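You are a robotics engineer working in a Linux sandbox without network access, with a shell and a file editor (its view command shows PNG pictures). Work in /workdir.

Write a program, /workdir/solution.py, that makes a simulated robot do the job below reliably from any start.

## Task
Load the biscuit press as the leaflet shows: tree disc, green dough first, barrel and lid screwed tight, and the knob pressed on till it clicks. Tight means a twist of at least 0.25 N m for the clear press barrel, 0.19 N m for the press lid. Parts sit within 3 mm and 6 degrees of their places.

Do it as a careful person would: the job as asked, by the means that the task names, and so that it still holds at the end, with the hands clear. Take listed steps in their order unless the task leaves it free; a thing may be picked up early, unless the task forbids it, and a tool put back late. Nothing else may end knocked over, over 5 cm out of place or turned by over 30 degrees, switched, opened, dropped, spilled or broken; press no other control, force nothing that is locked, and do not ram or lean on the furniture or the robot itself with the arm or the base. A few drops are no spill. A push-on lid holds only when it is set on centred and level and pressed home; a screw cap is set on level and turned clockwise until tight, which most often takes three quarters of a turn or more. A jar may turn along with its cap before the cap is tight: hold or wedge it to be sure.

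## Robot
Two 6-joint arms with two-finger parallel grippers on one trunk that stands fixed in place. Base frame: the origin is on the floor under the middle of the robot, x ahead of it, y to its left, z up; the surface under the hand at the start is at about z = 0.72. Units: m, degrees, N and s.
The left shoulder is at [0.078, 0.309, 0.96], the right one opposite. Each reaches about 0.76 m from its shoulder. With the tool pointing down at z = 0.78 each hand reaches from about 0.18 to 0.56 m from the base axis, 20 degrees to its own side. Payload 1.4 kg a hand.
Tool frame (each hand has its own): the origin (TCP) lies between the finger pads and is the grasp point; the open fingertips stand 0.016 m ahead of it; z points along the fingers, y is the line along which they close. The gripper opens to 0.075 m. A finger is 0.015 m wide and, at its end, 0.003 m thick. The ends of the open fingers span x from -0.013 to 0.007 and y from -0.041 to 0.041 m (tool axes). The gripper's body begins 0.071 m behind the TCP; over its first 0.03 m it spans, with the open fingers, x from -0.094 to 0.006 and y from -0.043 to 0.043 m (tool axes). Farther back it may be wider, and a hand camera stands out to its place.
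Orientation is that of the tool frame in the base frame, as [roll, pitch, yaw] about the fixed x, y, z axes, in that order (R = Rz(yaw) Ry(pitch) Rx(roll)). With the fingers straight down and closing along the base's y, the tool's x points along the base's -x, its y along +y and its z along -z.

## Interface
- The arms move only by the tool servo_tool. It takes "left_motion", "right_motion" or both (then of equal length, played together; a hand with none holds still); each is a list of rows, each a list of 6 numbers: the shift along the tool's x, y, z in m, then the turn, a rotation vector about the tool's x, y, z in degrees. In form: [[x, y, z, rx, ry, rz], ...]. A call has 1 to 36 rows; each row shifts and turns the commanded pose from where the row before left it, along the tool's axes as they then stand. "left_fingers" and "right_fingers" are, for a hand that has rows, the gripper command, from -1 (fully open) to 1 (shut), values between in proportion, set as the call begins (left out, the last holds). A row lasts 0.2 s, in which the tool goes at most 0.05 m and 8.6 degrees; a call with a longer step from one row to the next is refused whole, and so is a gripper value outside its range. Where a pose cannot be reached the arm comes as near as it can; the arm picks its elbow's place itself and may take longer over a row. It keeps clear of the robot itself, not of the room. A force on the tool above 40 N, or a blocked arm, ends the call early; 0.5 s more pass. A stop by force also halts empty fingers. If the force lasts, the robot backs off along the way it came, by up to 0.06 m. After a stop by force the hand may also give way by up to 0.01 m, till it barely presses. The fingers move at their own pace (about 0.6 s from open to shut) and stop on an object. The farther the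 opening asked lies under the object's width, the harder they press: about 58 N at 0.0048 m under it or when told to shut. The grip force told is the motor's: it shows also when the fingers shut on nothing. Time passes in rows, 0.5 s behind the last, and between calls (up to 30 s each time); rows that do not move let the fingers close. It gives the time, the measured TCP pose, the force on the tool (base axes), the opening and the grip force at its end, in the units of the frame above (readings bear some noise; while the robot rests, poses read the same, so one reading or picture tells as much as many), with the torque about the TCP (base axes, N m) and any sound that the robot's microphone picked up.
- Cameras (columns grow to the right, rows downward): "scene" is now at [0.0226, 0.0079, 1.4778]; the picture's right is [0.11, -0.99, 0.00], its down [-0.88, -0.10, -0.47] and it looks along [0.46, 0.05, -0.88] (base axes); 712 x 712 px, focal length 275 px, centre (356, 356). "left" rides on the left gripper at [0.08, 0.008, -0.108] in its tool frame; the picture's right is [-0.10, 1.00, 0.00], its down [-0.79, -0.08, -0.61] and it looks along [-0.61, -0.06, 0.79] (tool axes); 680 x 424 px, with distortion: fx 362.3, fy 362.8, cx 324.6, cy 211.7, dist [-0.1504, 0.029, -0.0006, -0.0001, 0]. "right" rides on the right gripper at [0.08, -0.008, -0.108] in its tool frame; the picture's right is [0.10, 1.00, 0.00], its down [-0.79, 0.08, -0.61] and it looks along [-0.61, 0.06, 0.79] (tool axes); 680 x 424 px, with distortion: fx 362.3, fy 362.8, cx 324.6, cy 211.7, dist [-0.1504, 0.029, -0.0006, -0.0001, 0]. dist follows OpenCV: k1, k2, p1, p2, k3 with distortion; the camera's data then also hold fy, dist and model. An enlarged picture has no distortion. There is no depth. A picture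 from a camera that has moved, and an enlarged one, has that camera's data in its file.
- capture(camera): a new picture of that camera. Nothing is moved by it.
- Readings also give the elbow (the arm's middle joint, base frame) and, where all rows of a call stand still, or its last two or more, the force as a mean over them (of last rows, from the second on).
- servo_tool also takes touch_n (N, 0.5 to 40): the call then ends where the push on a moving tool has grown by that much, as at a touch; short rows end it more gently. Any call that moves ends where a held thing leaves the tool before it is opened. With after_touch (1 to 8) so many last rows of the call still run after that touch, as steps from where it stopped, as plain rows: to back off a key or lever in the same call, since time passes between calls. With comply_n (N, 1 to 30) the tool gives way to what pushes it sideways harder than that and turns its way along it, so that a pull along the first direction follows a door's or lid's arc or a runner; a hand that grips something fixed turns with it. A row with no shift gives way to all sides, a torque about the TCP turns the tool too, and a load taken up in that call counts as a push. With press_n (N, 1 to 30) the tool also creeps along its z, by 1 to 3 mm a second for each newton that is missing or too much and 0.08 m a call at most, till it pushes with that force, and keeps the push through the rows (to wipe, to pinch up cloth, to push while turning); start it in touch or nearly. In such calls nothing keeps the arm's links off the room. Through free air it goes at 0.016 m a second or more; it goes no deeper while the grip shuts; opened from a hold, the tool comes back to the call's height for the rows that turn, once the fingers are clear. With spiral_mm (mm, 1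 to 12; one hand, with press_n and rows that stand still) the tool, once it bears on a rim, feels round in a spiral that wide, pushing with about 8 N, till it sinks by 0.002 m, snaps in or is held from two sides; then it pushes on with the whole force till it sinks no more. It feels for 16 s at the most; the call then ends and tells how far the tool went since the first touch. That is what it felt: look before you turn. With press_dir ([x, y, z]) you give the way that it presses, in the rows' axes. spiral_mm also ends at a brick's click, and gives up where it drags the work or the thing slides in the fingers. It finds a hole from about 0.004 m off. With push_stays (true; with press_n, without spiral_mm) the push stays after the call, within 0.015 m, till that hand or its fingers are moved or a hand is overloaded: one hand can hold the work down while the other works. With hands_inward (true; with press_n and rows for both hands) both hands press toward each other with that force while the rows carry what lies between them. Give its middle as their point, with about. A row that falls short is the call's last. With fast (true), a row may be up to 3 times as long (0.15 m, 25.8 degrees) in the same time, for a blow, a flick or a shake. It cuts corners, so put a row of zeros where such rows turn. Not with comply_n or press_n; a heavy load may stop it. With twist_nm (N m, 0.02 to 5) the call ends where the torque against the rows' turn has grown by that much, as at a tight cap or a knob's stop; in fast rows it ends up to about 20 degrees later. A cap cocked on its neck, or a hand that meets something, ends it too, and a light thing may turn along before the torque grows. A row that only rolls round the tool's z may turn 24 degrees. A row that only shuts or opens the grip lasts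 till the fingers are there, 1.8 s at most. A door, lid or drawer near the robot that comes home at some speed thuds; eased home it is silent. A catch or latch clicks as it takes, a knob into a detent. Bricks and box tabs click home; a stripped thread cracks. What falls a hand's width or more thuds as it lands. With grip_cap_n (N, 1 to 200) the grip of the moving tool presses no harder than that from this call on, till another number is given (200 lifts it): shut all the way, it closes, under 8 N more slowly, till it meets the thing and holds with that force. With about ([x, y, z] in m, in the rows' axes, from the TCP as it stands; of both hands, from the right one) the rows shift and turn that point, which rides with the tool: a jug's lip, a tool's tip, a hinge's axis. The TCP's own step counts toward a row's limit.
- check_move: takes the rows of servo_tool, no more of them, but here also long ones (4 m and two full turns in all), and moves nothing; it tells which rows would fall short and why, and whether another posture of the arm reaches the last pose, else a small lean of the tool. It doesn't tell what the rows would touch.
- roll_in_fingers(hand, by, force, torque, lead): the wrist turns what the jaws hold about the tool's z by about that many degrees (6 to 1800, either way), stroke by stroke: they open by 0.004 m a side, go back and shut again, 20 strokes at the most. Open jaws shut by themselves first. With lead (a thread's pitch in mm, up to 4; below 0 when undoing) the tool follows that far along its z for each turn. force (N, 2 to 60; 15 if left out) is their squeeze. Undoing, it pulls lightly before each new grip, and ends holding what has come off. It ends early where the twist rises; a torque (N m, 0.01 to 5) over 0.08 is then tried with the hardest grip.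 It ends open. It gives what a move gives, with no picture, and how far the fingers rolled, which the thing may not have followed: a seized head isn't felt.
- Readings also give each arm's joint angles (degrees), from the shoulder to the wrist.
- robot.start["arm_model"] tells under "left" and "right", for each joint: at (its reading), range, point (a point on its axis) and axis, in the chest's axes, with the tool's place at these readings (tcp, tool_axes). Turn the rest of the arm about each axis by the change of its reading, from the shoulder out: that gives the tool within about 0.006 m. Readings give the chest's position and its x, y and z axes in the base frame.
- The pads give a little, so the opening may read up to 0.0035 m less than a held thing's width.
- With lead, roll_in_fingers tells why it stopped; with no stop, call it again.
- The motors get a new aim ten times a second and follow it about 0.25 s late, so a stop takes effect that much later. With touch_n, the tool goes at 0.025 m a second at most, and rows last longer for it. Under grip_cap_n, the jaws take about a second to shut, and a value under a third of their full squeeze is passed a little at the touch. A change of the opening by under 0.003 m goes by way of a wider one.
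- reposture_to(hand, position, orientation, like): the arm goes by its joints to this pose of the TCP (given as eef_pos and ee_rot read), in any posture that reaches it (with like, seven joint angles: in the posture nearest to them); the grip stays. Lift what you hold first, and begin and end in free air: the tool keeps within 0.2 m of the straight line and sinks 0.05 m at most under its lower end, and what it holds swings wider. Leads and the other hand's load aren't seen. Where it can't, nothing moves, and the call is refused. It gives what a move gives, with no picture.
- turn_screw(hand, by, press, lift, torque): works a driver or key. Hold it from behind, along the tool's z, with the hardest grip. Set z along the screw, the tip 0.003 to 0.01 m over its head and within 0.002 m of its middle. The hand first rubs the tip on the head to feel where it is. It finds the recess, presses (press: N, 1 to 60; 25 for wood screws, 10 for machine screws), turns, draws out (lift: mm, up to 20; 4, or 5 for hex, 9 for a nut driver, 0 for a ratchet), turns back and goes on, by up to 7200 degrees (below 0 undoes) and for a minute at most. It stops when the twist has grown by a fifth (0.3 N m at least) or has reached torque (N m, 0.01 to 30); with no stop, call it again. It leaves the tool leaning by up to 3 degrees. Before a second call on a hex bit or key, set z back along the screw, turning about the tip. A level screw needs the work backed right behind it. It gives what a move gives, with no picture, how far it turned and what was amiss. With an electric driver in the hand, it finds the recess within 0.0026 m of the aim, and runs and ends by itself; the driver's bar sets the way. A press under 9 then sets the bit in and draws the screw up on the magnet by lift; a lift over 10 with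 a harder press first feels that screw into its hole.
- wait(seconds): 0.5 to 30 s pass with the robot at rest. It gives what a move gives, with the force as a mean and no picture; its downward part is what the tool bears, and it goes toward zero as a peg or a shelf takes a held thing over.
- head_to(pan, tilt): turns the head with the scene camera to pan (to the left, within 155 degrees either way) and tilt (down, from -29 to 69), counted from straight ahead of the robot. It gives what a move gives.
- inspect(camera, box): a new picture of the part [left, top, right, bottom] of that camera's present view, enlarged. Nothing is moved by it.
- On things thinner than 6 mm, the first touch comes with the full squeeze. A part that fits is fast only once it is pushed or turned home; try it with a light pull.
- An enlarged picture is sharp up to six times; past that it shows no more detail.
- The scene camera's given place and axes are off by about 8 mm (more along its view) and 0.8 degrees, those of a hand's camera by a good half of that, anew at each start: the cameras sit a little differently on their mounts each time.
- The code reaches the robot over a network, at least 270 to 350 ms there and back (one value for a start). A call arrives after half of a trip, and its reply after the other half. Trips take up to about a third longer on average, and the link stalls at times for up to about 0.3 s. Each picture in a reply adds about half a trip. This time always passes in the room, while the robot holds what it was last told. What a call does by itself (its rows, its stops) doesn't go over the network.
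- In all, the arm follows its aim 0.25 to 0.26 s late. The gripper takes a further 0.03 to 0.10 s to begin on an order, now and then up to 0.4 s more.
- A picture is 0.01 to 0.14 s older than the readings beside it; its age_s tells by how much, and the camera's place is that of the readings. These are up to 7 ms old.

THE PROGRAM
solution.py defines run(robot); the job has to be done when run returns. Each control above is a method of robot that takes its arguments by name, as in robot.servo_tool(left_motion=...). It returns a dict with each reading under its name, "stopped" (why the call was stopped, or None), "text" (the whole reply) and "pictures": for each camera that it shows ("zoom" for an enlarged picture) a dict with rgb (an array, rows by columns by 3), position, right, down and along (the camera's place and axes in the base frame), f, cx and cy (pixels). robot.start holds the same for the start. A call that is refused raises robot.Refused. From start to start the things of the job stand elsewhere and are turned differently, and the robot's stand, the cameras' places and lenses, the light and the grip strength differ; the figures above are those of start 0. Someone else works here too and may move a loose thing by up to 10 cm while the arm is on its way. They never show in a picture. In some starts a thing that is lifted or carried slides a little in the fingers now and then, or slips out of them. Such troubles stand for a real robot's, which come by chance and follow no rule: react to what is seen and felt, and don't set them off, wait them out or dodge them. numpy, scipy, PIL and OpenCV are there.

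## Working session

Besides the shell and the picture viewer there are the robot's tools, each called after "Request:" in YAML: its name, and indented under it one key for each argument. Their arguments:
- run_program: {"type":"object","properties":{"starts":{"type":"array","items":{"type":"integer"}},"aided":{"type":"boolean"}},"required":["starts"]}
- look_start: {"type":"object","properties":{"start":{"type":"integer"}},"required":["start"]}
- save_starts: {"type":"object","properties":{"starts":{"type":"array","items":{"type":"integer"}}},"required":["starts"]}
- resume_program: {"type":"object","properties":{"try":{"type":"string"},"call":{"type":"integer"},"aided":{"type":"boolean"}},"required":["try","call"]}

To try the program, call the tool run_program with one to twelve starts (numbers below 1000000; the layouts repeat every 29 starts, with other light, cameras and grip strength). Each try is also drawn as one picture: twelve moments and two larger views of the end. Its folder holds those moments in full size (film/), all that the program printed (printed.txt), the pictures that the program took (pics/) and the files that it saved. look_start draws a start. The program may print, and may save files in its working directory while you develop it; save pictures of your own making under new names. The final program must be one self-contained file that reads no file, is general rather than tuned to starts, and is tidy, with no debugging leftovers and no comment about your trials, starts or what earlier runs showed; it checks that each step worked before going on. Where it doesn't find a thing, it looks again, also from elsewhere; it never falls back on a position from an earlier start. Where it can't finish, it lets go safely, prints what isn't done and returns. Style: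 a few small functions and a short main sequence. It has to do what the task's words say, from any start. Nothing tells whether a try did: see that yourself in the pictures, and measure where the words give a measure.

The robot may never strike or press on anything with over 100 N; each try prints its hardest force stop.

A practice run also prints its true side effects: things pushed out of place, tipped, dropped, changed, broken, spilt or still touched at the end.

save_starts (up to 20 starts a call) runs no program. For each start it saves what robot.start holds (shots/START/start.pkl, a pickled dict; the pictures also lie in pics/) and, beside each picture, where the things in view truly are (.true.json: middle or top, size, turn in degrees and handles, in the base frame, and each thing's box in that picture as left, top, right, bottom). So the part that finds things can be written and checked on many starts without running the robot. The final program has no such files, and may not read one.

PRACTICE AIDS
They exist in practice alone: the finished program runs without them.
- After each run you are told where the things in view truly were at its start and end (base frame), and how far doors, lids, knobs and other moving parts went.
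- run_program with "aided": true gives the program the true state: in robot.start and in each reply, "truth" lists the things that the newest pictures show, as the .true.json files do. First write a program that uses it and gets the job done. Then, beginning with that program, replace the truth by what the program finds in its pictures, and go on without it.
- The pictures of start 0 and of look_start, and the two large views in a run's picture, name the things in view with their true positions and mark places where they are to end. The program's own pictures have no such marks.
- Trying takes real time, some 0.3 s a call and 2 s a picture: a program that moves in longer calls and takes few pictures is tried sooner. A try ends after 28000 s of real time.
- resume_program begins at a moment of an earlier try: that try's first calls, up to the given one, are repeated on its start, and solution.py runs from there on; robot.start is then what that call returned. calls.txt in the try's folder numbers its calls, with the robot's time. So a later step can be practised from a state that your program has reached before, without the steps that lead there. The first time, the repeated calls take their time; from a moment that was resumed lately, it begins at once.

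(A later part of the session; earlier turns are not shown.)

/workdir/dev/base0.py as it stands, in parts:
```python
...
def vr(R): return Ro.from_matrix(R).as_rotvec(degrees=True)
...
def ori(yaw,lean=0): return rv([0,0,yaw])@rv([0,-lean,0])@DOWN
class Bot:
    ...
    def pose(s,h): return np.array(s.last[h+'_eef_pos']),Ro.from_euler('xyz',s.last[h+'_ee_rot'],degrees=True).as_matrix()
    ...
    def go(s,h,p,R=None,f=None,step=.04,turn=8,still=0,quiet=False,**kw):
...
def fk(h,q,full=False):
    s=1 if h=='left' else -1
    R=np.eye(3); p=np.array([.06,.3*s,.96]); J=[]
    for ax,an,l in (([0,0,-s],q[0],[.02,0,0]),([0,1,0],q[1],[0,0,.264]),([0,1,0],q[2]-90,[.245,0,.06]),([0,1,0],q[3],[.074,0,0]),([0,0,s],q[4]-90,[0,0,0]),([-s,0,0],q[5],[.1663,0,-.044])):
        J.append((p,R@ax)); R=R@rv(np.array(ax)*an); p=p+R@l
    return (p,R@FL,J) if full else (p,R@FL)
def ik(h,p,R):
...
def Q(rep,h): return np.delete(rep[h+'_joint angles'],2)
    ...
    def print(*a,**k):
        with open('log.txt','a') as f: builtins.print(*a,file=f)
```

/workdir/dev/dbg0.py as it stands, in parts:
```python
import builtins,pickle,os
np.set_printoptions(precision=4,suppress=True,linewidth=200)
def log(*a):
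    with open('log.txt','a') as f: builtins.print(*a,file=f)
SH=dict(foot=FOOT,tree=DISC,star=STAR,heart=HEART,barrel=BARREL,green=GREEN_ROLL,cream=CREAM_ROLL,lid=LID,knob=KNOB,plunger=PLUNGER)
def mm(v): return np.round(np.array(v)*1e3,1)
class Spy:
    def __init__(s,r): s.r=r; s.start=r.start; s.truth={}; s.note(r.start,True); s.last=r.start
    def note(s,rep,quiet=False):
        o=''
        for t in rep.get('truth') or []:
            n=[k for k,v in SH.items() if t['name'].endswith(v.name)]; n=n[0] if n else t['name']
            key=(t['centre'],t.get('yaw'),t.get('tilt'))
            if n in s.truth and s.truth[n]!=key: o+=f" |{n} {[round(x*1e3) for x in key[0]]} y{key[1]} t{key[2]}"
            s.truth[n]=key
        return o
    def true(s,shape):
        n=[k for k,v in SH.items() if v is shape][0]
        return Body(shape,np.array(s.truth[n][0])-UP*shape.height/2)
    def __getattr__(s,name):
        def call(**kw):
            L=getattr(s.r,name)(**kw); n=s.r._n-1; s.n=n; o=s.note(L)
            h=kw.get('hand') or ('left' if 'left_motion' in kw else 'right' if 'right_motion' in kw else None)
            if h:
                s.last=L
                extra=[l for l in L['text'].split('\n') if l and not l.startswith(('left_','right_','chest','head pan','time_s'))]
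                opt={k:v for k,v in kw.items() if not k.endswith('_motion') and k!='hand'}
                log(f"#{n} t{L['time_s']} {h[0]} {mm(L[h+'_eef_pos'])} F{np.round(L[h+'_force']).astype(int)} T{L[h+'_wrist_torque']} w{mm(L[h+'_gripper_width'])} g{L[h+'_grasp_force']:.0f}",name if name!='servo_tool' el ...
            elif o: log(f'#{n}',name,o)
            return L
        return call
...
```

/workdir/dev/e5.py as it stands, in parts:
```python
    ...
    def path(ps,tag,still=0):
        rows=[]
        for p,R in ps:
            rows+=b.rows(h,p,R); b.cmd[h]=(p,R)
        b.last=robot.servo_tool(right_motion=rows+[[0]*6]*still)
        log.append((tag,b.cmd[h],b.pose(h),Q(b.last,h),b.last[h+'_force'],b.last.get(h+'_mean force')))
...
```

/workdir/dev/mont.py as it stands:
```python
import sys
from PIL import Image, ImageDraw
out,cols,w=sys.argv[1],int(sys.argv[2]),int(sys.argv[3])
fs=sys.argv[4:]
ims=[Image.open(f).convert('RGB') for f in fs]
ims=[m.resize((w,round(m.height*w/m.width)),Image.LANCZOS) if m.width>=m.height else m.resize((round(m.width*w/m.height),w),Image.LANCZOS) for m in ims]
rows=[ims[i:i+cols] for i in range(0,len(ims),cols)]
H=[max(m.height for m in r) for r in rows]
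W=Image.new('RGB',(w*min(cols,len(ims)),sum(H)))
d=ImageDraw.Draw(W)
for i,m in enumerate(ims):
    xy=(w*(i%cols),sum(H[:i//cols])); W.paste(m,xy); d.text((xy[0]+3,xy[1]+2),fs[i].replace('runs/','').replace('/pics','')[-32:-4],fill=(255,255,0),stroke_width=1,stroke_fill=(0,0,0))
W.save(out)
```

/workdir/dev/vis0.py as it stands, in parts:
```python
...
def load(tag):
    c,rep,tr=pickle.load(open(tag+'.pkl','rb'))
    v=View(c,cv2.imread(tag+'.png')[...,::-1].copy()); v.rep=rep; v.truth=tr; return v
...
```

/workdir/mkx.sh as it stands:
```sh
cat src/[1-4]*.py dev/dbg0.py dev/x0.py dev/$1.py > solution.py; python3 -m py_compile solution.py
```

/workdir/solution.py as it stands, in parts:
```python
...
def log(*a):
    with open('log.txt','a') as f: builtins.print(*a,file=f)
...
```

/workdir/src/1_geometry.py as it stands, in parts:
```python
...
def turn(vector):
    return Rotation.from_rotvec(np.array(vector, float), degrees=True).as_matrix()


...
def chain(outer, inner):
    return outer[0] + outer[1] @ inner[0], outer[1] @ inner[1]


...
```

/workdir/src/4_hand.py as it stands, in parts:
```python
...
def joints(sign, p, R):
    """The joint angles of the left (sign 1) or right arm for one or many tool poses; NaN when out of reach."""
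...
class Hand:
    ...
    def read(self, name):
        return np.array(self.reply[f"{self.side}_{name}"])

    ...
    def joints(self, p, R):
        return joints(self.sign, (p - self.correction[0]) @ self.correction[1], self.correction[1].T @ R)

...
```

```bash
cd /workdir && cut -c1-230 runs/009_start11/log.txt; python3 dev/mont.py tmp/m.png 4 480 runs/009_start11/v*.png
```

```text
#3 t1.8 l [323.2  77.1 947.5] F[-1  2  0] T[0.05, -0.03, 0.01] w75.0 g0    left joints allow a turn about the tool's z of: [160.0, -80.0] 
#4 t4.7 l [299.3 496.3 981.4] F[-3 -3 -2] T[0.05, -0.02, 0.04] w75.0 g0    left joints allow a turn about the tool's z of: [120.0, -120.0] 
left [ 7.  -0.1 -9.7] 0.925
#6 t6.4 r [ 283.2 -178.  1000.7] F[0 0 0] T[-0.04, -0.01, 0.02] w75.0 g0    right joints allow a turn about the tool's z of: [90.0, -150.0] 
#7 t9.0 r [ 300.9 -496.3  981.5] F[-2  3 -1] T[-0.02, -0.01, -0.01] w75.0 g0    right joints allow a turn about the tool's z of: [120.0, -120.0] 
right [ 1.2  2.5 -3.1] 0.8916666666666667
#10 t11.0 l [299.6 497.  981.5] F[-2 -1 -1] T[0.03, -0.03, 0.03] w75.0 g0    left joints allow a turn about the tool's z of: [120.0, -120.0] 
#11 t13.6 l [358.6 179.9 932.3] F[-2  1 -1] T[-0.02, 0.03, -0.01] w75.0 g0  {'left_fingers': -1.0}  left joints allow a turn about the tool's z of: [170.0, -70.0] 
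#12 t15.2 l [376.5 173.2 789.4] F[0 0 2] T[0.02, 0.07, 0.01] w75.0 g0    left joints allow a turn about the tool's z of: [170.0, -70.0] 
   see tree disc [366.5 172.2 742. ] a[ 0.3 -1. ] m1.00 d [ 1.5 -3.8  2.2]
#14 t17.1 l [365.8 171.7 763.8] F[0 0 0] T[-0.03, 0.0, -0.06] w75.0 g0    left joints allow a turn about the tool's z of: [180.0, -70.0] 
#15 t18.3 l [367.2 173.3 765.2] F[ 0  0 -1] T[0.01, -0.01, 0.01] w75.0 g0    left joints allow a turn about the tool's z of: [170.0, -70.0] 
#16 t19.3 l [368.9 170.8 766.9] F[-2  1 -1] T[0.01, 0.0, -0.02] w75.0 g0    left joints allow a turn about the tool's z of: [180.0, -70.0] 
#17 t20.3 l [367.7 172.  766. ] F[ 2 -1  0] T[0.03, 0.03, 0.02] w75.0 g0    left joints allow a turn about the tool's z of: [180.0, -70.0] 
   see tree disc [366.4 172.6 739.4] a[-0.3 -0.4] m0.99 d [-0.   0.3 -0.3]
#19 t22.3 l [361.3 172.  753.9] F[0 1 1] T[0.0, 0.02, -0.04] w75.0 g0    left joints allow a turn about the tool's z of: [180.0, -70.0] 
#20 t23.3 l [360.3 170.1 752.9] F[-1  1  1] T[0.02, -0.03, -0.02] w75.0 g0    left joints allow a turn about the tool's z of: [180.0, -70.0] 
#21 t24.3 l [360.4 168.6 754. ] F[-2  2  0] T[-0.03, -0.03, 0.02] w75.0 g0    left joints allow a turn about the tool's z of: [180.0, -70.0] 
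#22 t25.5 l [359.8 170.7 754.5] F[ 2 -2 -1] T[-0.06, -0.01, 0.0] w75.0 g0    left joints allow a turn about the tool's z of: [180.0, -70.0] 
#23 t26.7 l [361.9 169.7 755.5] F[-1  0 -1] T[-0.06, -0.01, 0.03] w75.0 g0    left joints allow a turn about the tool's z of: [180.0, -70.0] 
#24 t28.3 l [363.5 168.7 756.1] F[-1  0  0] T[0.01, -0.02, 0.01] w45.3 g60  {'left_fingers': 1.0}  left joints allow a turn about the tool's z of: [180.0, -70.0]  |tree [366, 174, 742] y-66.0 t1
#25 t29.8 l [360.6 170.8 794.4] F[-2  1 -1] T[-0.02, -0.02, -0.01] w45.3 g60    left joints allow a turn about the tool's z of: [180.0, -70.0]  |tree [363, 176, 780] y-66.0 t0
#26 inspect  |tree [363, 176, 781] y-66.0 t0
   see tree disc [364.6 172.5 778.3] a[-0.7 -0.1] m0.99 d [-0.5 -0.2  0.5]
held [ 2.9  0.  14.1] [-0.4289  0.0092 -0.9033]
#27 t31.7 l [358.9 171.4 902.5] F[ 1  0 -1] T[0.0, -0.03, -0.01] w45.3 g60    left joints allow a turn about the tool's z of: [180.0, -70.0]  |tree [361, 177, 888] y-66.0 t1
#28 t34.8 l [ 349.3 -150.5  910.2] F[-4  5 -2] T[-0.02, 0.0, 0.08] w45.3 g60    left joints allow a turn about the tool's z of: [120.0, -120.0]  |tree [355, -146, 892] y-147.0 t2
#29 t36.8 l [ 345.  -155.9  809. ] F[-1  1  1] T[0.06, -0.02, 0.04] w45.3 g60    left joints allow a turn about the tool's z of: [120.0, -120.0]  |tree [350, -150, 791] y-147.0 t2
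   see foot [ 345.5 -163.2  725.7] a[-1.7  0.1] m0.96 d [-2.5 -9.2  5.7]
#31 t39.1 l [ 343.4 -158.8  775.8] F[ 2 -2  0] T[0.05, -0.02, 0.03] w45.3 g60    left joints allow a turn about the tool's z of: [120.0, -120.0]  |tree [347, -153, 758] y-148.0 t1
#32 t40.1 l [ 340.9 -159.5  774.3] F[ 1 -1  0] T[-0.02, -0.04, 0.0] w45.3 g60    left joints allow a turn about the tool's z of: [120.0, -120.0]  |tree [347, -153, 755] y-148.0 t1
#33 t41.1 l [ 340.5 -156.2  771.5] F[ 2 -2 -1] T[0.06, -0.06, 0.01] w45.3 g60    left joints allow a turn about the tool's z of: [120.0, -120.0]  |tree [345, -150, 752] y-147.0 t1
#34 t42.3 l [ 341.9 -156.8  777.5] F[ 1 -3 -1] T[0.03, 0.03, 0.08] w45.3 g59    left joints allow a turn about the tool's z of: [120.0, -120.0]  |tree [345, -151, 758] y-148.0 t1
#35 t43.3 l [ 341.  -159.7  777.9] F[ 0  2 -1] T[-0.04, 0.0, -0.03] w45.3 g60    left joints allow a turn about the tool's z of: [120.0, -120.0]  |tree [347, -153, 759] y-148.0 t0
   see foot [ 344.7 -163.2  721.2] a[ 0.  -0.2] m0.97 d [-0.8 -0.3  1.2]
  off [-1.2 -0.3 37.3]
#37 t45.4 l [ 344.6 -160.8  776.3] F[0 0 1] T[0.02, -0.01, 0.0] w45.3 g60    left joints allow a turn about the tool's z of: [120.0, -120.0]  |tree [349, -156, 758] y-147.0 t0
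#38 t46.4 l [ 340.8 -160.3  773.8] F[ 1 -2  0] T[-0.01, 0.01, 0.01] w45.3 g60    left joints allow a turn about the tool's z of: [120.0, -120.0]  |tree [347, -154, 755] y-147.0 t0
#39 t47.4 l [ 342.9 -158.9  771.6] F[-2  3  0] T[0.0, -0.01, -0.01] w45.3 g60    left joints allow a turn about the tool's z of: [120.0, -120.0]  |tree [347, -153, 753] y-148.0 t1
#40 t48.6 l [ 341.6 -161.1  771.5] F[0 0 0] T[-0.02, 0.02, 0.03] w45.3 g60    left joints allow a turn about the tool's z of: [120.0, -120.0]  |tree [348, -155, 753] y-148.0 t0
#41 t49.6 l [ 342.3 -159.5  770.4] F[ 0 -2 -1] T[0.0, -0.06, -0.01] w45.3 g60    left joints allow a turn about the tool's z of: [120.0, -120.0]  |tree [347, -154, 752] y-147.0 t0
   see foot [ 345.4 -162.3  721.2] a[ 0. -0.] m0.97 d [0.7 0.8 0. ]
  off [-0.7 -0.7 29.8]
#43 t51.1 l [ 343.1 -158.9  770.6] F[ 2 -4  0] T[0.04, 0.02, 0.05] w45.3 g60    left joints allow a turn about the tool's z of: [120.0, -120.0]  |tree [347, -154, 751] y-147.0 t0
#44 t52.1 l [ 343.1 -158.6  769.8] F[0 1 1] T[-0.04, 0.01, 0.03] w45.3 g60    left joints allow a turn about the tool's z of: [120.0, -120.0]  |tree [347, -154, 751] y-148.0 t0
   see foot [ 346.2 -161.4  720.7] a[ 0. -0.] m0.96 d [ 0.8  0.9 -0.5]
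  off [-0.7 -0.7 29.7]
#46 t53.6 l [ 343.  -158.6  769.6] F[-2  2  0] T[-0.07, 0.01, 0.03] w45.3 g60    left joints allow a turn about the tool's z of: [120.0, -120.0] 
#47 t54.7 l [ 341.3 -159.8  769.8] F[1 0 0] T[0.01, 0.03, -0.04] w45.3 g61    left joints allow a turn about the tool's z of: [120.0, -120.0] 
#48 t55.7 l [ 343.7 -158.   769.5] F[ 1 -2  2] T[0.03, 0.03, 0.05] w45.3 g60    left joints allow a turn about the tool's z of: [120.0, -120.0]  |tree [347, -153, 751] y-148.0 t0
   see foot [ 346.7 -161.1  720.6] a[ 0.2 -0.2] m0.95 d [ 0.5  0.4 -0.1]
  off [-0.7 -0.5 29.6]
#50 t57.6 l [ 344.4 -157.6  769.5] F[-1 -1  0] T[0.0, 0.05, -0.02] w56.4 g0  {'left_fingers': -0.4933333333333334}  left joints allow a turn about the tool's z of: [120.0, -120.0]  |tree [347, -153, 735] y-148.0 t0
   see foot [ 346.3 -161.2  720.4] a[ 0.1 -0.1] m0.91 d [-0.4 -0.1 -0.2]
#52 t59.6 l [ 338.6 -147.1  786.5] F[ 1 -2 -1] T[0.01, -0.01, 0.01] w56.4 g0    left joints allow a turn about the tool's z of: [120.0, -120.0] 
   see foot [ 346.9 -161.1  721.2] a[ 0.1 -0.1] m0.90 d [ 0.2 -0.1  0.7]
#54 t62.1 l [ 339.4 -145.6  978.5] F[-4  5 -3] T[-0.05, -0.01, -0.02] w56.4 g0    left joints allow a turn about the tool's z of: [120.0, -120.0] 
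#55 t66.3 l [294.  502.5 969. ] F[-3 -3 -2] T[0.01, -0.08, -0.04] w56.4 g0    left joints allow a turn about the tool's z of: [120.0, -120.0] 
#56 t67.3 r [ 301.9 -498.   981.8] F[-1  1 -1] T[-0.02, -0.03, 0.0] w75.0 g0    right joints allow a turn about the tool's z of: [120.0, -120.0] 
#57 t70.2 r [ 438.2 -156.7  932.6] F[-4 -2 -2] T[0.02, -0.05, -0.07] w75.0 g0  {'right_fingers': -1.0}  right joints allow a turn about the tool's z of: [130.0, -100.0] 
#58 t71.4 r [ 448.3 -151.6  863.1] F[0 0 2] T[-0.01, 0.01, -0.03] w75.0 g0    right joints allow a turn about the tool's z of: [130.0, -100.0] 
   see barrel [ 453.4 -140.6  707.8] a[ 1.2 -1. ] m0.42 d [  9.4  14.4 -12.2]
#60 t74.0 r [ 449.9 -144.2  824.6] F[2 2 1] T[-0.01, 0.04, 0.0] w75.0 g0    right joints allow a turn about the tool's z of: [130.0, -100.0] 
#61 t75.0 r [ 448.3 -144.5  822. ] F[ 1  0 -1] T[0.01, 0.0, -0.01] w75.0 g0    right joints allow a turn about the tool's z of: [130.0, -110.0] 
#62 t76.0 r [ 448.7 -144.1  825.2] F[-1 -1 -1] T[0.01, -0.04, -0.01] w75.0 g0    right joints allow a turn about the tool's z of: [130.0, -100.0] 
#63 t77.0 r [ 452.1 -143.6  828.7] F[-1 -1 -1] T[0.0, -0.01, -0.03] w75.0 g0    right joints allow a turn about the tool's z of: [130.0, -100.0] 
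   see barrel [ 450.2 -144.2  722.4] a[-1.2 -1.3] m0.49 d [-2.4 -2.5  2.4]
#65 t79.6 r [ 449.3 -141.7  792.6] F[3 0 0] T[0.0, 0.07, 0.03] w75.0 g0    right joints allow a turn about the tool's z of: [130.0, -110.0] 
#66 t80.7 r [ 447.9 -143.1  792.2] F[ 0 -1  1] T[-0.03, -0.02, -0.01] w75.0 g0    right joints allow a turn about the tool's z of: [130.0, -110.0] 
#67 t82.6 r [ 447.2 -143.9  791.5] F[-1 -1  0] T[0.04, 0.02, 0.04] w46.0 g60  {'right_fingers': 1.0}  right joints allow a turn about the tool's z of: [130.0, -110.0]  |barrel [444, -154, 769] y-86.0 t0
#68 t84.0 r [ 441.5 -145.5  817.6] F[ 1  1 -2] T[0.01, -0.05, -0.01] w46.0 g60    right joints allow a turn about the tool's z of: [130.0, -100.0]  |barrel [438, -157, 794] y-86.0 t1
   see barrel [ 440.6 -146.4  749.2] a[-2.3  1.2] m0.45 d [-1.5 -2.4  0.5]
held [ 0.7 -1.1 80.9] [-0.0139  0.0249 -0.9996]
#70 t86.0 r [ 438.7 -148.4  907.7] F[-2 -1 -2] T[0.04, -0.02, -0.02] w46.0 g60    right joints allow a turn about the tool's z of: [130.0, -100.0]  |barrel [435, -158, 884] y-86.0 t1
#71 t87.4 r [ 347.1 -166.2  914.5] F[4 1 0] T[-0.02, 0.05, 0.03] w46.0 g60    right joints allow a turn about the tool's z of: [130.0, -110.0]  |barrel [344, -178, 891] y-86.0 t1
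#72 t89.0 r [ 348.1 -163.7  851.1] F[ 1 -1  2] T[-0.03, 0.02, -0.03] w46.0 g60    right joints allow a turn about the tool's z of: [130.0, -110.0]  |barrel [345, -175, 828] y-86.0 t3
   see foot [ 352.3 -142.6  734.2] a[ 0.6 -2.4] m0.63 d [ 4.3 11.4 14.2]
#74 t91.0 r [ 346.8 -144.1  839.4] F[ 0 -1  0] T[-0.01, -0.01, -0.01] w46.0 g60    right joints allow a turn about the tool's z of: [130.0, -110.0]  |barrel [345, -156, 816] y-85.0 t4
#75 t92.0 r [ 346.  -146.7  839.6] F[ 3  2 -2] T[0.01, 0.01, 0.0] w46.0 g60    right joints allow a turn about the tool's z of: [130.0, -110.0]  |barrel [343, -157, 815] y-86.0 t3
#76 t93.1 r [ 345.2 -145.7  841.2] F[-2  0 -1] T[-0.01, -0.03, -0.02] w46.0 g60    right joints allow a turn about the tool's z of: [130.0, -110.0]  |barrel [344, -157, 817] y-86.0 t3
#77 t94.1 r [ 347.1 -146.1  841.7] F[-1 -1  0] T[-0.02, 0.0, -0.01] w46.0 g60    right joints allow a turn about the tool's z of: [130.0, -110.0]  |barrel [345, -157, 818] y-86.0 t4
#78 t95.1 r [ 347.2 -146.2  841.5] F[1 0 0] T[0.03, -0.01, -0.01] w46.0 g60    right joints allow a turn about the tool's z of: [130.0, -110.0] 
   see foot [ 350.8 -143.6  720.3] a[-0.1  0.2] m0.74 d [-0.9 -0.9  0.3]
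  off [ 2.5  1.6 40.2]
#80 t96.8 r [ 347.8 -145.3  831. ] F[0 1 1] T[-0.03, 0.02, 0.01] w46.0 g60    right joints allow a turn about the tool's z of: [130.0, -110.0]  |barrel [345, -156, 808] y-86.0 t3
#81 t97.8 r [ 344.8 -147.7  827.4] F[ 3  2 -2] T[-0.01, 0.02, -0.02] w46.0 g59    right joints allow a turn about the tool's z of: [130.0, -110.0]  |barrel [342, -158, 803] y-86.0 t3
#82 t98.8 r [ 344.6 -147.9  829.2] F[-1  0 -3] T[0.02, 0.03, -0.04] w46.0 g60    right joints allow a turn about the tool's z of: [130.0, -110.0]  |barrel [342, -158, 805] y-86.0 t3
#83 t99.8 r [ 347.  -146.7  832. ] F[-1  0 -1] T[0.02, -0.05, -0.01] w46.0 g59    right joints allow a turn about the tool's z of: [130.0, -110.0]  |barrel [344, -157, 808] y-86.0 t3
#84 t101.0 r [ 345.8 -146.4  831.2] F[0 0 1] T[0.0, 0.01, -0.04] w46.0 g60    right joints allow a turn about the tool's z of: [130.0, -110.0] 
   see foot [ 349.  -143.7  720. ] a[-0.   0.4] m0.72 d [-1.8 -0.1 -0.3]
  off [ 1.6  1.  30.3]
#86 t102.7 r [ 345.6 -146.7  829.1] F[1 0 0] T[-0.04, -0.02, -0.01] w46.0 g60    right joints allow a turn about the tool's z of: [130.0, -110.0]  |barrel [343, -158, 806] y-86.0 t3
#87 t103.7 r [ 344.7 -147.8  829.5] F[-3 -1  0] T[-0.01, -0.02, -0.02] w46.0 g60    right joints allow a turn about the tool's z of: [130.0, -110.0] 
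   see foot [ 349.5 -144.5  720.2] a[0.1 0.2] m0.65 d [ 0.5 -0.7  0.2]
  off [-0.3  0.1 28.5]
#89 t106.6 r [ 349.  -144.6  814.8] F[0 1 5] T[-0.15, 0.18, -0.01] w46.0 g60  {'press_n': 6}  right joints allow a turn about the tool's z of: [130.0, -110.0]  |foot [349, -154, 735] y94.0 t3 |tree [349, -154, 737] y-147.0 t3 |bar
  off [ 3.6  3.2 13.5]
   see foot [ 350.6 -143.5  720.9] a[ 2.  -2.1] m0.73 d [1.2 0.9 0.7]
```

View /workdir/tmp/m.png

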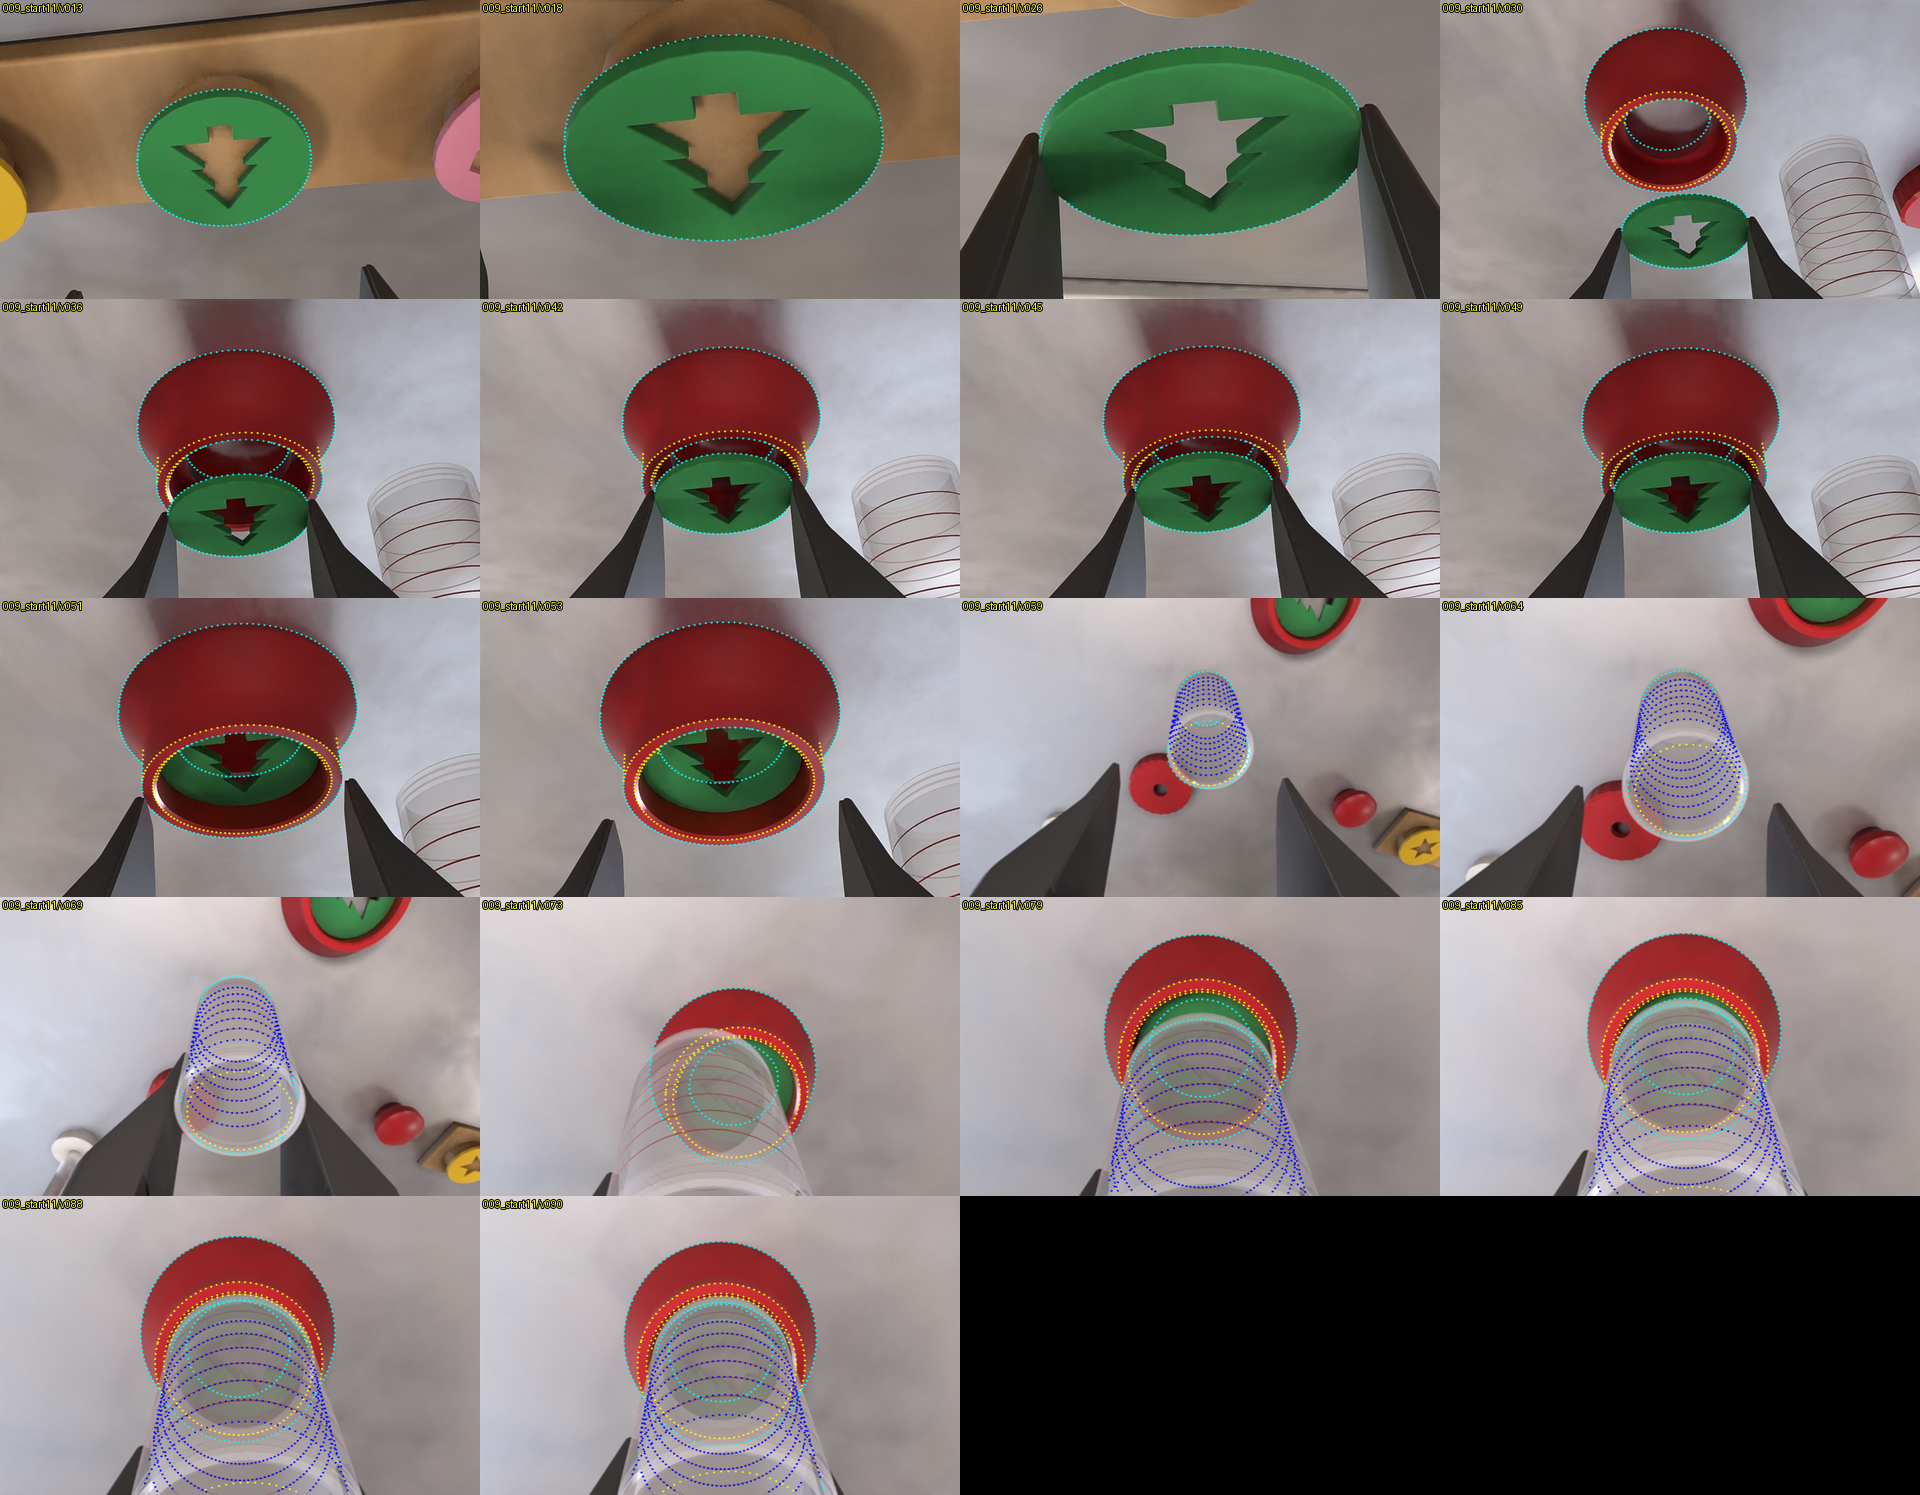

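```bash
cd /workdir && ls runs/009_start11; sed -n '48,56p' runs/009_start11/calls.txt | cut -c1-420
```

```text
calls.txt
film
film.png
log.txt
pics
printed.txt
solution.py
v013.png
v018.png
v026.png
v030.png
v036.png
v042.png
v045.png
v049.png
v051.png
v053.png
v059.png
v064.png
v069.png
v073.png
v079.png
v085.png
v088.png
v090.png
48 55.7 s servo_tool
49 56.0 s inspect
50 57.6 s servo_tool
51 58.0 s inspect
52 59.6 s servo_tool
53 59.9 s inspect
54 62.1 s servo_tool
55 66.3 s servo_tool
56 67.3 s servo_tool
```

```bash
cd /workdir && python3 - <<'EOF'
s=open('dev/dbg0.py').read()
s=s.replace("s.last=r.start\n","s.last=r.start; s.aim={h:rp(r.start,h) for h in ('left','right')}\n",1)
s=s.replace("class Spy:","def rp(L,h): return np.array(L[h+'_eef_pos']),Rotation.from_euler('xyz',L[h+'_ee_rot'],degrees=True).as_matrix()\nclass Spy:")
s=s.replace("""                s.last=L
""","""                s.last=L
                for row in kw.get(h+'_motion',[]): s.aim[h]=chain(s.aim[h],(np.array(row[:3]),turn(row[3:])))
                sg=1 if h=='left' else -1; gap=f"gap{mm(s.aim[h][0]-L[h+'_eef_pos'])}{(joints(sg,*s.aim[h])-joints(sg,*rp(L,h))).round(1)}" if GAP else ''
""")
s=s.replace("{mm(L[h+'_eef_pos'])} F","{mm(L[h+'_eef_pos'])} {gap} F").replace("('left_','right_','chest'","('left_','right_','left joints','right joints','chest'")
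s=s.replace("def mm(v)","GAP=True\ndef mm(v)")
s=s.replace("""builtins.print(*a,file=f)""","""builtins.print(re.sub(r'(?<=\\S) +',' ',' '.join(map(str,a))).replace('[ ','[').replace(' ]',']'),file=f)""").replace("import builtins,","import re,builtins,")
open('dev/dbg0.py','w').write(s)
s=open('dev/x1.py').read()
open('dev/x2.py','w').write(s[:s.index("    h=Rt;")])
EOF
sh mkx.sh x2
```

```text
(no output)
```

Request:
run_program:
  starts: [11]
  aided: true

```text
start 11: the program ran to its end; ended at 70 s after 59 calls; force stops 0; side effects: none; picture: runs/010_start11/film.png
truly, at the start (base frame, m): biscuit press foot middle [0.348, -0.154, 0.733], turned 93.0 degrees; tree disc middle [0.365, 0.176, 0.741], turned -66.0 degrees; green dough roll middle [0.623, 0.073, 0.737], turned -51.0 degrees; cream dough roll middle [0.576, 0.271, 0.745], turned 20.0 degrees; press plunger middle [0.631, -0.175, 0.767], turned 131.0 degrees; clear press barrel middle [0.444, -0.155, 0.769], turned -86.0 degrees; press lid middle [0.524, -0.136, 0.728], turned 69.0 degrees; plunger knob middle [0.42, 0.013, 0.733], turned 119.0 degrees; star disc middle [0.398, 0.104, 0.741], turned -66.0 degrees; disc holder middle [0.365, 0.176, 0.73], turned 24.0 degrees; heart disc middle [0.332, 0.249, 0.741], turned -66.0 degrees; dough board middle [0.569, 0.243, 0.724], turned 8.0 degrees
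truly, at the end (base frame, m): biscuit press foot middle [0.333, -0.155, 0.733], turned 86.0 degrees; tree disc middle [0.338, -0.154, 0.743], turned -150.0 degrees; green dough roll middle [0.623, 0.073, 0.737], turned -51.0 degrees; cream dough roll middle [0.576, 0.271, 0.745], turned 20.0 degrees; press plunger middle [0.631, -0.175, 0.767], turned 131.0 degrees; clear press barrel middle [0.444, -0.155, 0.769], turned -86.0 degrees; press lid middle [0.524, -0.136, 0.728], turned 69.0 degrees; plunger knob middle [0.42, 0.013, 0.733], turned 119.0 degrees; heart disc middle [0.332, 0.249, 0.741], turned -66.0 degrees; disc holder middle [0.365, 0.176, 0.73], turned 24.0 degrees
```

```bash
cd /workdir && grep '^#' runs/010_start11/log.txt | sed 's/T\[.*//' | sed -n '5,60p'
```

```text
#10 t11.0 l [301.5 496.7 981.3] gap[0.3 2.3 -0.3][-0.4 0.9 -1. 0.6 -0.3 -0.5] F[-1 -1 -1] 
#11 t13.6 l [356.3 180.6 931.8] gap[8.3 -2.9 0.7][0.1 1.2 -1.3 -0.6 0.5 0.3] F[0 0 0] 
#12 t15.2 l [377.9 172.2 791.] gap[-2.3 1.1 -7.9][0.2 1.2 0.6 -1.3 0.5 0.3] F[0 1 2] 
#14 t17.1 l [365.8 172.3 762.3] gap[-2.4 1.2 -5.1][0.3 0.9 0.2 -0.5 0.6 0.3] F[0 -1 0] 
#15 t18.4 l [368.5 170.4 765.1] gap[4.6 -2.1 4.][0. -0.5 -0.3 -0.2 0.1 -0.1] F[0 0 -1] 
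#16 t19.3 l [368.1 172.5 764.7] gap[-1.7 2. 1.7][-0.3 -0.8 0.6 -0.1 -0.3 -0.5] F[2 -2 -1] 
#17 t20.3 l [365.5 172.3 764.4] gap[-1.8 0.8 2.4][-0. -0.9 0.6 -0. -0.2 -0.4] F[2 -1 -1] 
#19 t22.1 l [363. 171.6 755.5] gap[-4.9 -0.3 -5.4][0.6 0.8 0.6 -0.7 0.5 0.8] F[1 1 1] 
#20 t23.1 l [359.1 170.2 753.6] gap[-3.7 0.5 -3.8][0.4 0.7 0.1 0.2 0.5 0.5] F[0 -1 1] 
#21 t24.3 l [362.5 171. 755.7] gap[2.9 -1.2 1.9][0.2 -0.1 -0.3 -0.1 0.4 -0.1] F[0 0 0] 
#22 t25.3 l [361.5 167. 755.2] gap[-1.1 0.8 0.7][0. -0.4 0.5 -0.3 0.1 -0.2] F[2 0 0] 
#23 t26.3 l [362.2 168.9 755.5] gap[-0.7 1.8 1.5][-0.2 -0.3 -0. 0.6 0.1 -0.1] F[0 -1 -2] 
#24 t28.1 l [362.1 168.9 755.5] gap[-0.6 1.8 1.5][-0.2 -0.4 0. 0.5 -0. -0.2] F[1 0 0] 
#25 t29.6 l [355.9 174.4 791.1] gap[3.5 -2. 5.3][0. -0.5 -0.8 0.8 -0. 0.1] F[-2 0 -2] 
#27 t31.5 l [353.8 175.5 902.1] gap[2.5 -2.9 3.7][0.3 -0. -0.7 0.2 0.1 0.4] F[-1 1 -2] 
#28 t34.5 l [346.8 -150.7 908.9] gap[-2.7 -3.5 -4.][0.4 1.5 -1.9 1.2 -0. -0.2] F[-2 5 -1] 
#29 t36.6 l [341.4 -153.9 803.5] gap[-1.9 0.9 -8.1][0.1 0.9 0.1 -0.3 -0.1 -0.2] F[0 1 1] 
#31 t38.9 l [340.1 -157.5 773.] gap[-3.5 0.1 -8.5][0.2 0.5 1. -1.4 -0.4 0.3] F[0 0 1] 
#32 t39.9 l [341.1 -159.7 771.4] gap[-1.2 0.5 1.6][-0.1 -0.7 1.1 -0.7 -0.4 0.5] F[0 -1 0] 
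#33 t40.9 l [340.5 -158.2 770.8] gap[-2. 1.2 6.2][-0. -1.3 0.9 0.2 -0.4 0.3] F[3 -4 -1] 
#34 t42.1 l [340.1 -160.6 777.9] gap[0.8 -3.6 10.6][0.1 -1.1 -0.1 0.2 -0.1 -0.2] F[2 -2 -1] 
#35 t43.5 l [338.9 -157.1 773.1] gap[-0.4 2.9 -4.][-0. 0.4 0. 0.3 0.3 -0.] F[1 -2 0] 
#37 t45.0 l [339.8 -160.2 772.1] gap[1.2 -2. -4.7][0.1 0.8 -0.1 -1. 0.4 0.1] F[-2 4 0] 
#38 t46.3 l [340.7 -160.1 768.4] gap[-1.4 5.4 -9.9][-0. 1. 0.1 0.3 0.3 -0.] F[-1 1 1] 
#39 t47.3 l [341.7 -159.1 768.3] gap[-2.7 2.8 -7.4][0. 1.2 -0.9 1.3 -0.1 0.3] F[0 1 1] 
#40 t48.3 l [339.6 -159. 768.2] gap[-4.3 1.7 -6.8][0.3 1.1 -0.8 1.2 -0.2 -0.1] F[-1 2 0] 
#42 t49.8 l [339.3 -159.1 767.7] gap[-7.1 4.6 -14.4][0.4 1.3 0.6 -0.1 -0.1 0.3] F[0 1 3] 
#43 t50.8 l [339.6 -159.6 767.1] gap[-8. 5.4 -16.3][0.4 1.5 0.6 0. -0.3 -0.1] F[2 0 3] 
#44 t51.8 l [339.5 -159.1 766.3] gap[-10.5 8.5 -18.1][0.5 1.6 0.5 1. -0.4 -0.] F[0 3 3] 
#45 t52.8 l [339.7 -159.5 766.4] gap[-9. 3.1 -14.4][0.5 1.7 -0.5 1.1 -0.6 0.4] F[0 2 2] 
#46 t53.8 l [339.3 -159.6 765.9] gap[-12.5 8.8 -19.7][0.5 1.5 1. 0.6 -0.7 0.5] F[0 3 3] 
#48 t55.6 l [340. -160. 765.4] gap[-11.6 2.9 -8.1][0.5 0.2 1. 0.4 -1.2 0.7] F[1 2 3] 
#49 t56.6 l [339.2 -159.9 765.5] gap[-14.8 5.7 -9.6][0.6 0.3 0.9 1.6 -1.6 0.7] F[2 0 3] 
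#50 t57.6 l [339. -160.1 765.1] gap[-15.4 4. -14.4][0.6 1.5 -0.4 2.1 -2. 0.6] F[2 1 3] 
#51 t58.7 l [337.9 -160.4 765.2] gap[-16. 5.3 -15.1][0.6 1.4 -0.1 2.1 -2.1 0.4] F[0 2 2] 
#52 t59.7 l [338. -160.4 765.6] gap[-16.4 10.2 -13.1][0.4 0.4 1.2 2.1 -2.2 0.3] F[2 -2 3] 
#54 t61.6 l [337.5 -159.9 765.9] gap[-15.9 9.7 -13.4][0.4 0.6 1.1 2. -2. 0.4] F[2 -2 3] 
#56 t63.4 l [323.1 -142.6 777.9] gap[0.2 -8.3 14.5][0.1 -1.1 -1.3 0.9 -1. 0.3] F[0 1 -1] 
#58 t65.7 l [323.5 -140.7 974.7] gap[-2.7 -0.4 -5.2][0.1 1.3 -1.5 1.4 -0.5 0.2] F[-3 4 -2] 
#59 t69.9 l [295.3 503.1 976.1] gap[-0.4 2. -1.9][-0.1 0.7 -0.4 0.2 0.4 0.1] F[-1 -2 -1] 
```

```bash
cd /workdir && cat > dev/e7.py <<'EOF'
def run(robot):
    b=Bot(robot); h='right'; log=[]
    b.go('left',[.22,.55,.98],ori(50))
    c=np.array([.40,-.05,.90]); R=ori(30,10)
    b.go(h,c,R); q=ik(h,c,R)
    for step,n in ((.1,36),(-.1,40),(.3,16),(-.3,16)):
        for k in range(n):
            q=q+step*np.array([.5,1,-1,1,.5,.5]); p,R=fk(h,q); b.go(h,p,R,quiet=True); log.append((q,ik(h,*b.pose(h)),Q(b.last,h)))
    pickle.dump(log,open('ctl.pkl','wb'))
EOF
cat dev/base0.py dev/e7.py > solution.py; python3 -c "import matplotlib; print(matplotlib.__version__)"
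```

```text
Traceback (most recent call last):
  File "<string>", line 1, in <module>
    import matplotlib; print(matplotlib.__version__)
    ^^^^^^^^^^^^^^^^^
ModuleNotFoundError: No module named 'matplotlib'
```

Request:
run_program:
  starts: [8]
  aided: true

```text
start 8: the program ran to its end; ended at 115 s after 110 calls; force stops 0; side effects: none; picture: runs/011_start8/film.png
truly, at the start (base frame, m): biscuit press foot middle [0.498, -0.196, 0.733], turned -82.0 degrees; tree disc middle [0.453, 0.2, 0.741], turned -97.0 degrees; green dough roll middle [0.338, 0.013, 0.737], turned -128.0 degrees; cream dough roll middle [0.331, -0.059, 0.737], turned -109.0 degrees; press plunger middle [0.367, -0.166, 0.767], turned -155.0 degrees; clear press barrel middle [0.519, -0.042, 0.769], turned 34.0 degrees; press lid middle [0.651, -0.319, 0.728], turned 132.0 degrees; plunger knob middle [0.4, -0.257, 0.733], turned -6.0 degrees; star disc middle [0.443, 0.121, 0.741], turned -97.0 degrees; disc holder middle [0.453, 0.2, 0.73], turned -7.0 degrees; heart disc middle [0.464, 0.279, 0.741], turned -97.0 degrees; dough board middle [0.56, 0.16, 0.724], turned 0.0 degrees
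truly, at the end (base frame, m): biscuit press foot middle [0.498, -0.196, 0.733], turned -82.0 degrees; tree disc middle [0.453, 0.2, 0.741], turned -97.0 degrees; green dough roll middle [0.338, 0.013, 0.737], turned -128.0 degrees; cream dough roll middle [0.331, -0.059, 0.737], turned -109.0 degrees; press plunger middle [0.367, -0.166, 0.767], turned -155.0 degrees; clear press barrel middle [0.519, -0.042, 0.769], turned 34.0 degrees; press lid middle [0.651, -0.319, 0.728], turned 132.0 degrees; plunger knob middle [0.4, -0.257, 0.733], turned -6.0 degrees; star disc middle [0.443, 0.121, 0.741], turned -97.0 degrees; disc holder middle [0.453, 0.2, 0.73], turned -7.0 degrees; dough board middle [0.56, 0.16, 0.724], turned 0.0 degrees; heart disc middle [0.464, 0.279, 0.741], turned -97.0 degrees; leaflet middle [0.799, 0.02, 0.853], turned -106.0 degrees
```

```bash
cd /workdir && cat > dev/plot.py <<'EOF'
import numpy as np,cv2
def plot(series,w=620,h=400,title=''):
    im=np.full((h,w,3),255,np.uint8); X=np.concatenate([s[0] for s in series]); Y=np.concatenate([s[1] for s in series])
    f=lambda x,y:(int(40+(x-X.min())/(np.ptp(X)+1e-9)*(w-50)),int(h-20-(y-Y.min())/(np.ptp(Y)+1e-9)*(h-40)))
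    for t in np.linspace(0,1,5):
        y=Y.min()+t*np.ptp(Y); x=X.min()+t*np.ptp(X)
        cv2.line(im,f(X.min(),y),f(X.max(),y),(220,220,220)); cv2.putText(im,f'{y:.2f}',(0,f(x,y)[1]),0,.4,0); cv2.putText(im,f'{x:.1f}',(f(x,y)[0]-20,h-5),0,.4,0)
    for (x,y),c in zip(series,[(255,0,0),(0,0,255),(0,150,0),(200,0,200),(0,150,200),(0,0,0)]*9):
        P=[f(a,b) for a,b in zip(x,y)]; cv2.polylines(im,[np.array(P)],False,c,1,cv2.LINE_AA)
        for p in P: cv2.circle(im,p,2,c,-1)
    cv2.putText(im,title,(50,15),0,.5,0); return im
EOF
python3 - <<'EOF'
import sys,pickle; sys.path.insert(0,'/workdir/dev')
from plot import *
L=pickle.load(open('/workdir/runs/011_start8/ctl.pkl','rb')); qc=np.array([l[0] for l in L]); qm=np.array([l[1] for l in L])
S=[slice(0,36),slice(35,76),slice(75,92),slice(91,108)]
ims=[plot([(qc[s,j],qm[s,j]) for s in S],title=f'J{j+1}') for j in range(6)]
cv2.imwrite('/workdir/tmp/m.png',np.vstack([np.hstack(ims[:3]),np.hstack(ims[3:])]))
EOF
```

```text
(no output)
```

View /workdir/tmp/m.png

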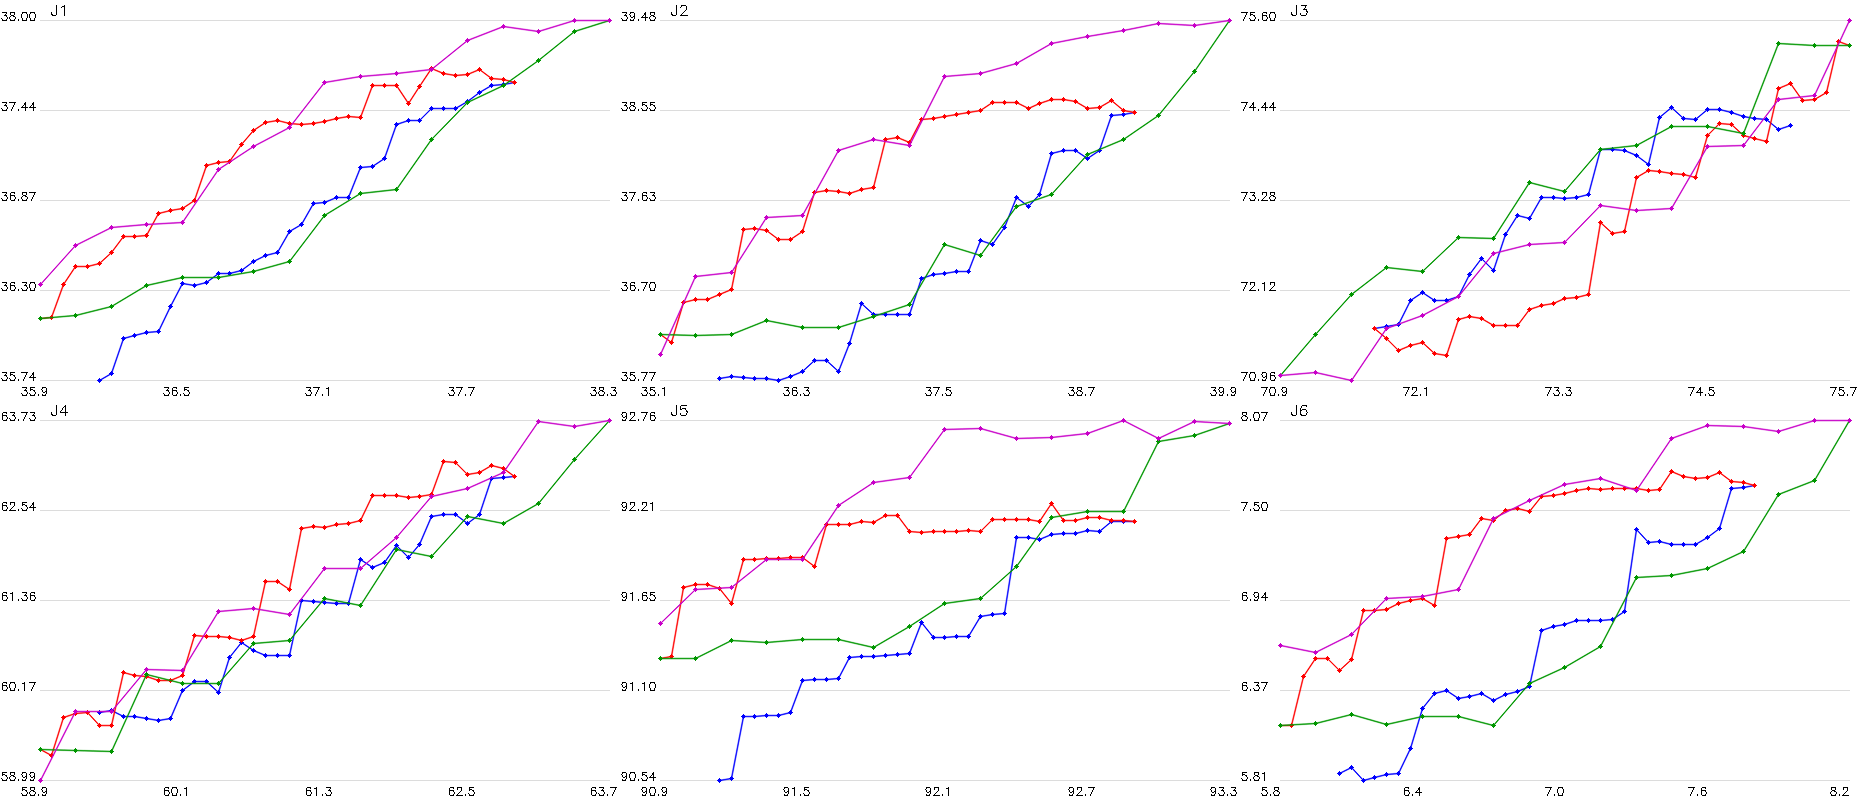

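```bash
cd /workdir && cat > dev/e7.py <<'EOF'
def run(robot):
    b=Bot(robot); h='right'; log=[]; rng=np.random.default_rng(0)
    b.go('left',[.22,.55,.98],ori(50))
    c=np.array([.38,-.07,.88]); R=ori(30,0)
    b.go(h,c,R)
    def path(ps,tag):
        rows=[]
        for p,R in ps:
            rows+=b.rows(h,p,R,.049,8.5); b.cmd[h]=(p,R)
        b.last=robot.servo_tool(right_motion=rows); log.append((tag,b.cmd[h],b.pose(h)))
    D=np.array([1.5,-3.5,-2.5,4,-2,2.])
    for tag,ks in (('A',[1,1,0]),('B',[1,1,.67,.33,0]),('C',[1,1,.85,.7,.55,.4,.25,.12,0]),('D',[.7,.7,.35,0]),('E',[.6,0]),('F',[1,1,.5,0])):
        for i in range(11):
            p=c+rng.uniform(-.003,.003,3); q=ik(h,p,R)
            path([fk(h,q+D*k) if tag!='F' else (p+[0,0,.03*k],R) for k in ks],tag)
        L=[l for l in log if l[0]==tag][1:]; e=np.array([(l[2][0]-l[1][0])*1e3 for l in L]); g=np.array([ik(h,*l[2])-ik(h,*l[1]) for l in L])
        print(tag,e.mean(0).round(1),e.std(0).round(2),g.mean(0).round(2),g.std(0).round(2))
    print((fk(h,q+D)[0]-p)*1e3,vr(fk(h,q+D)[1]@R.T))
EOF
cat dev/base0.py dev/e7.py > solution.py
```

```text
(no output)
```

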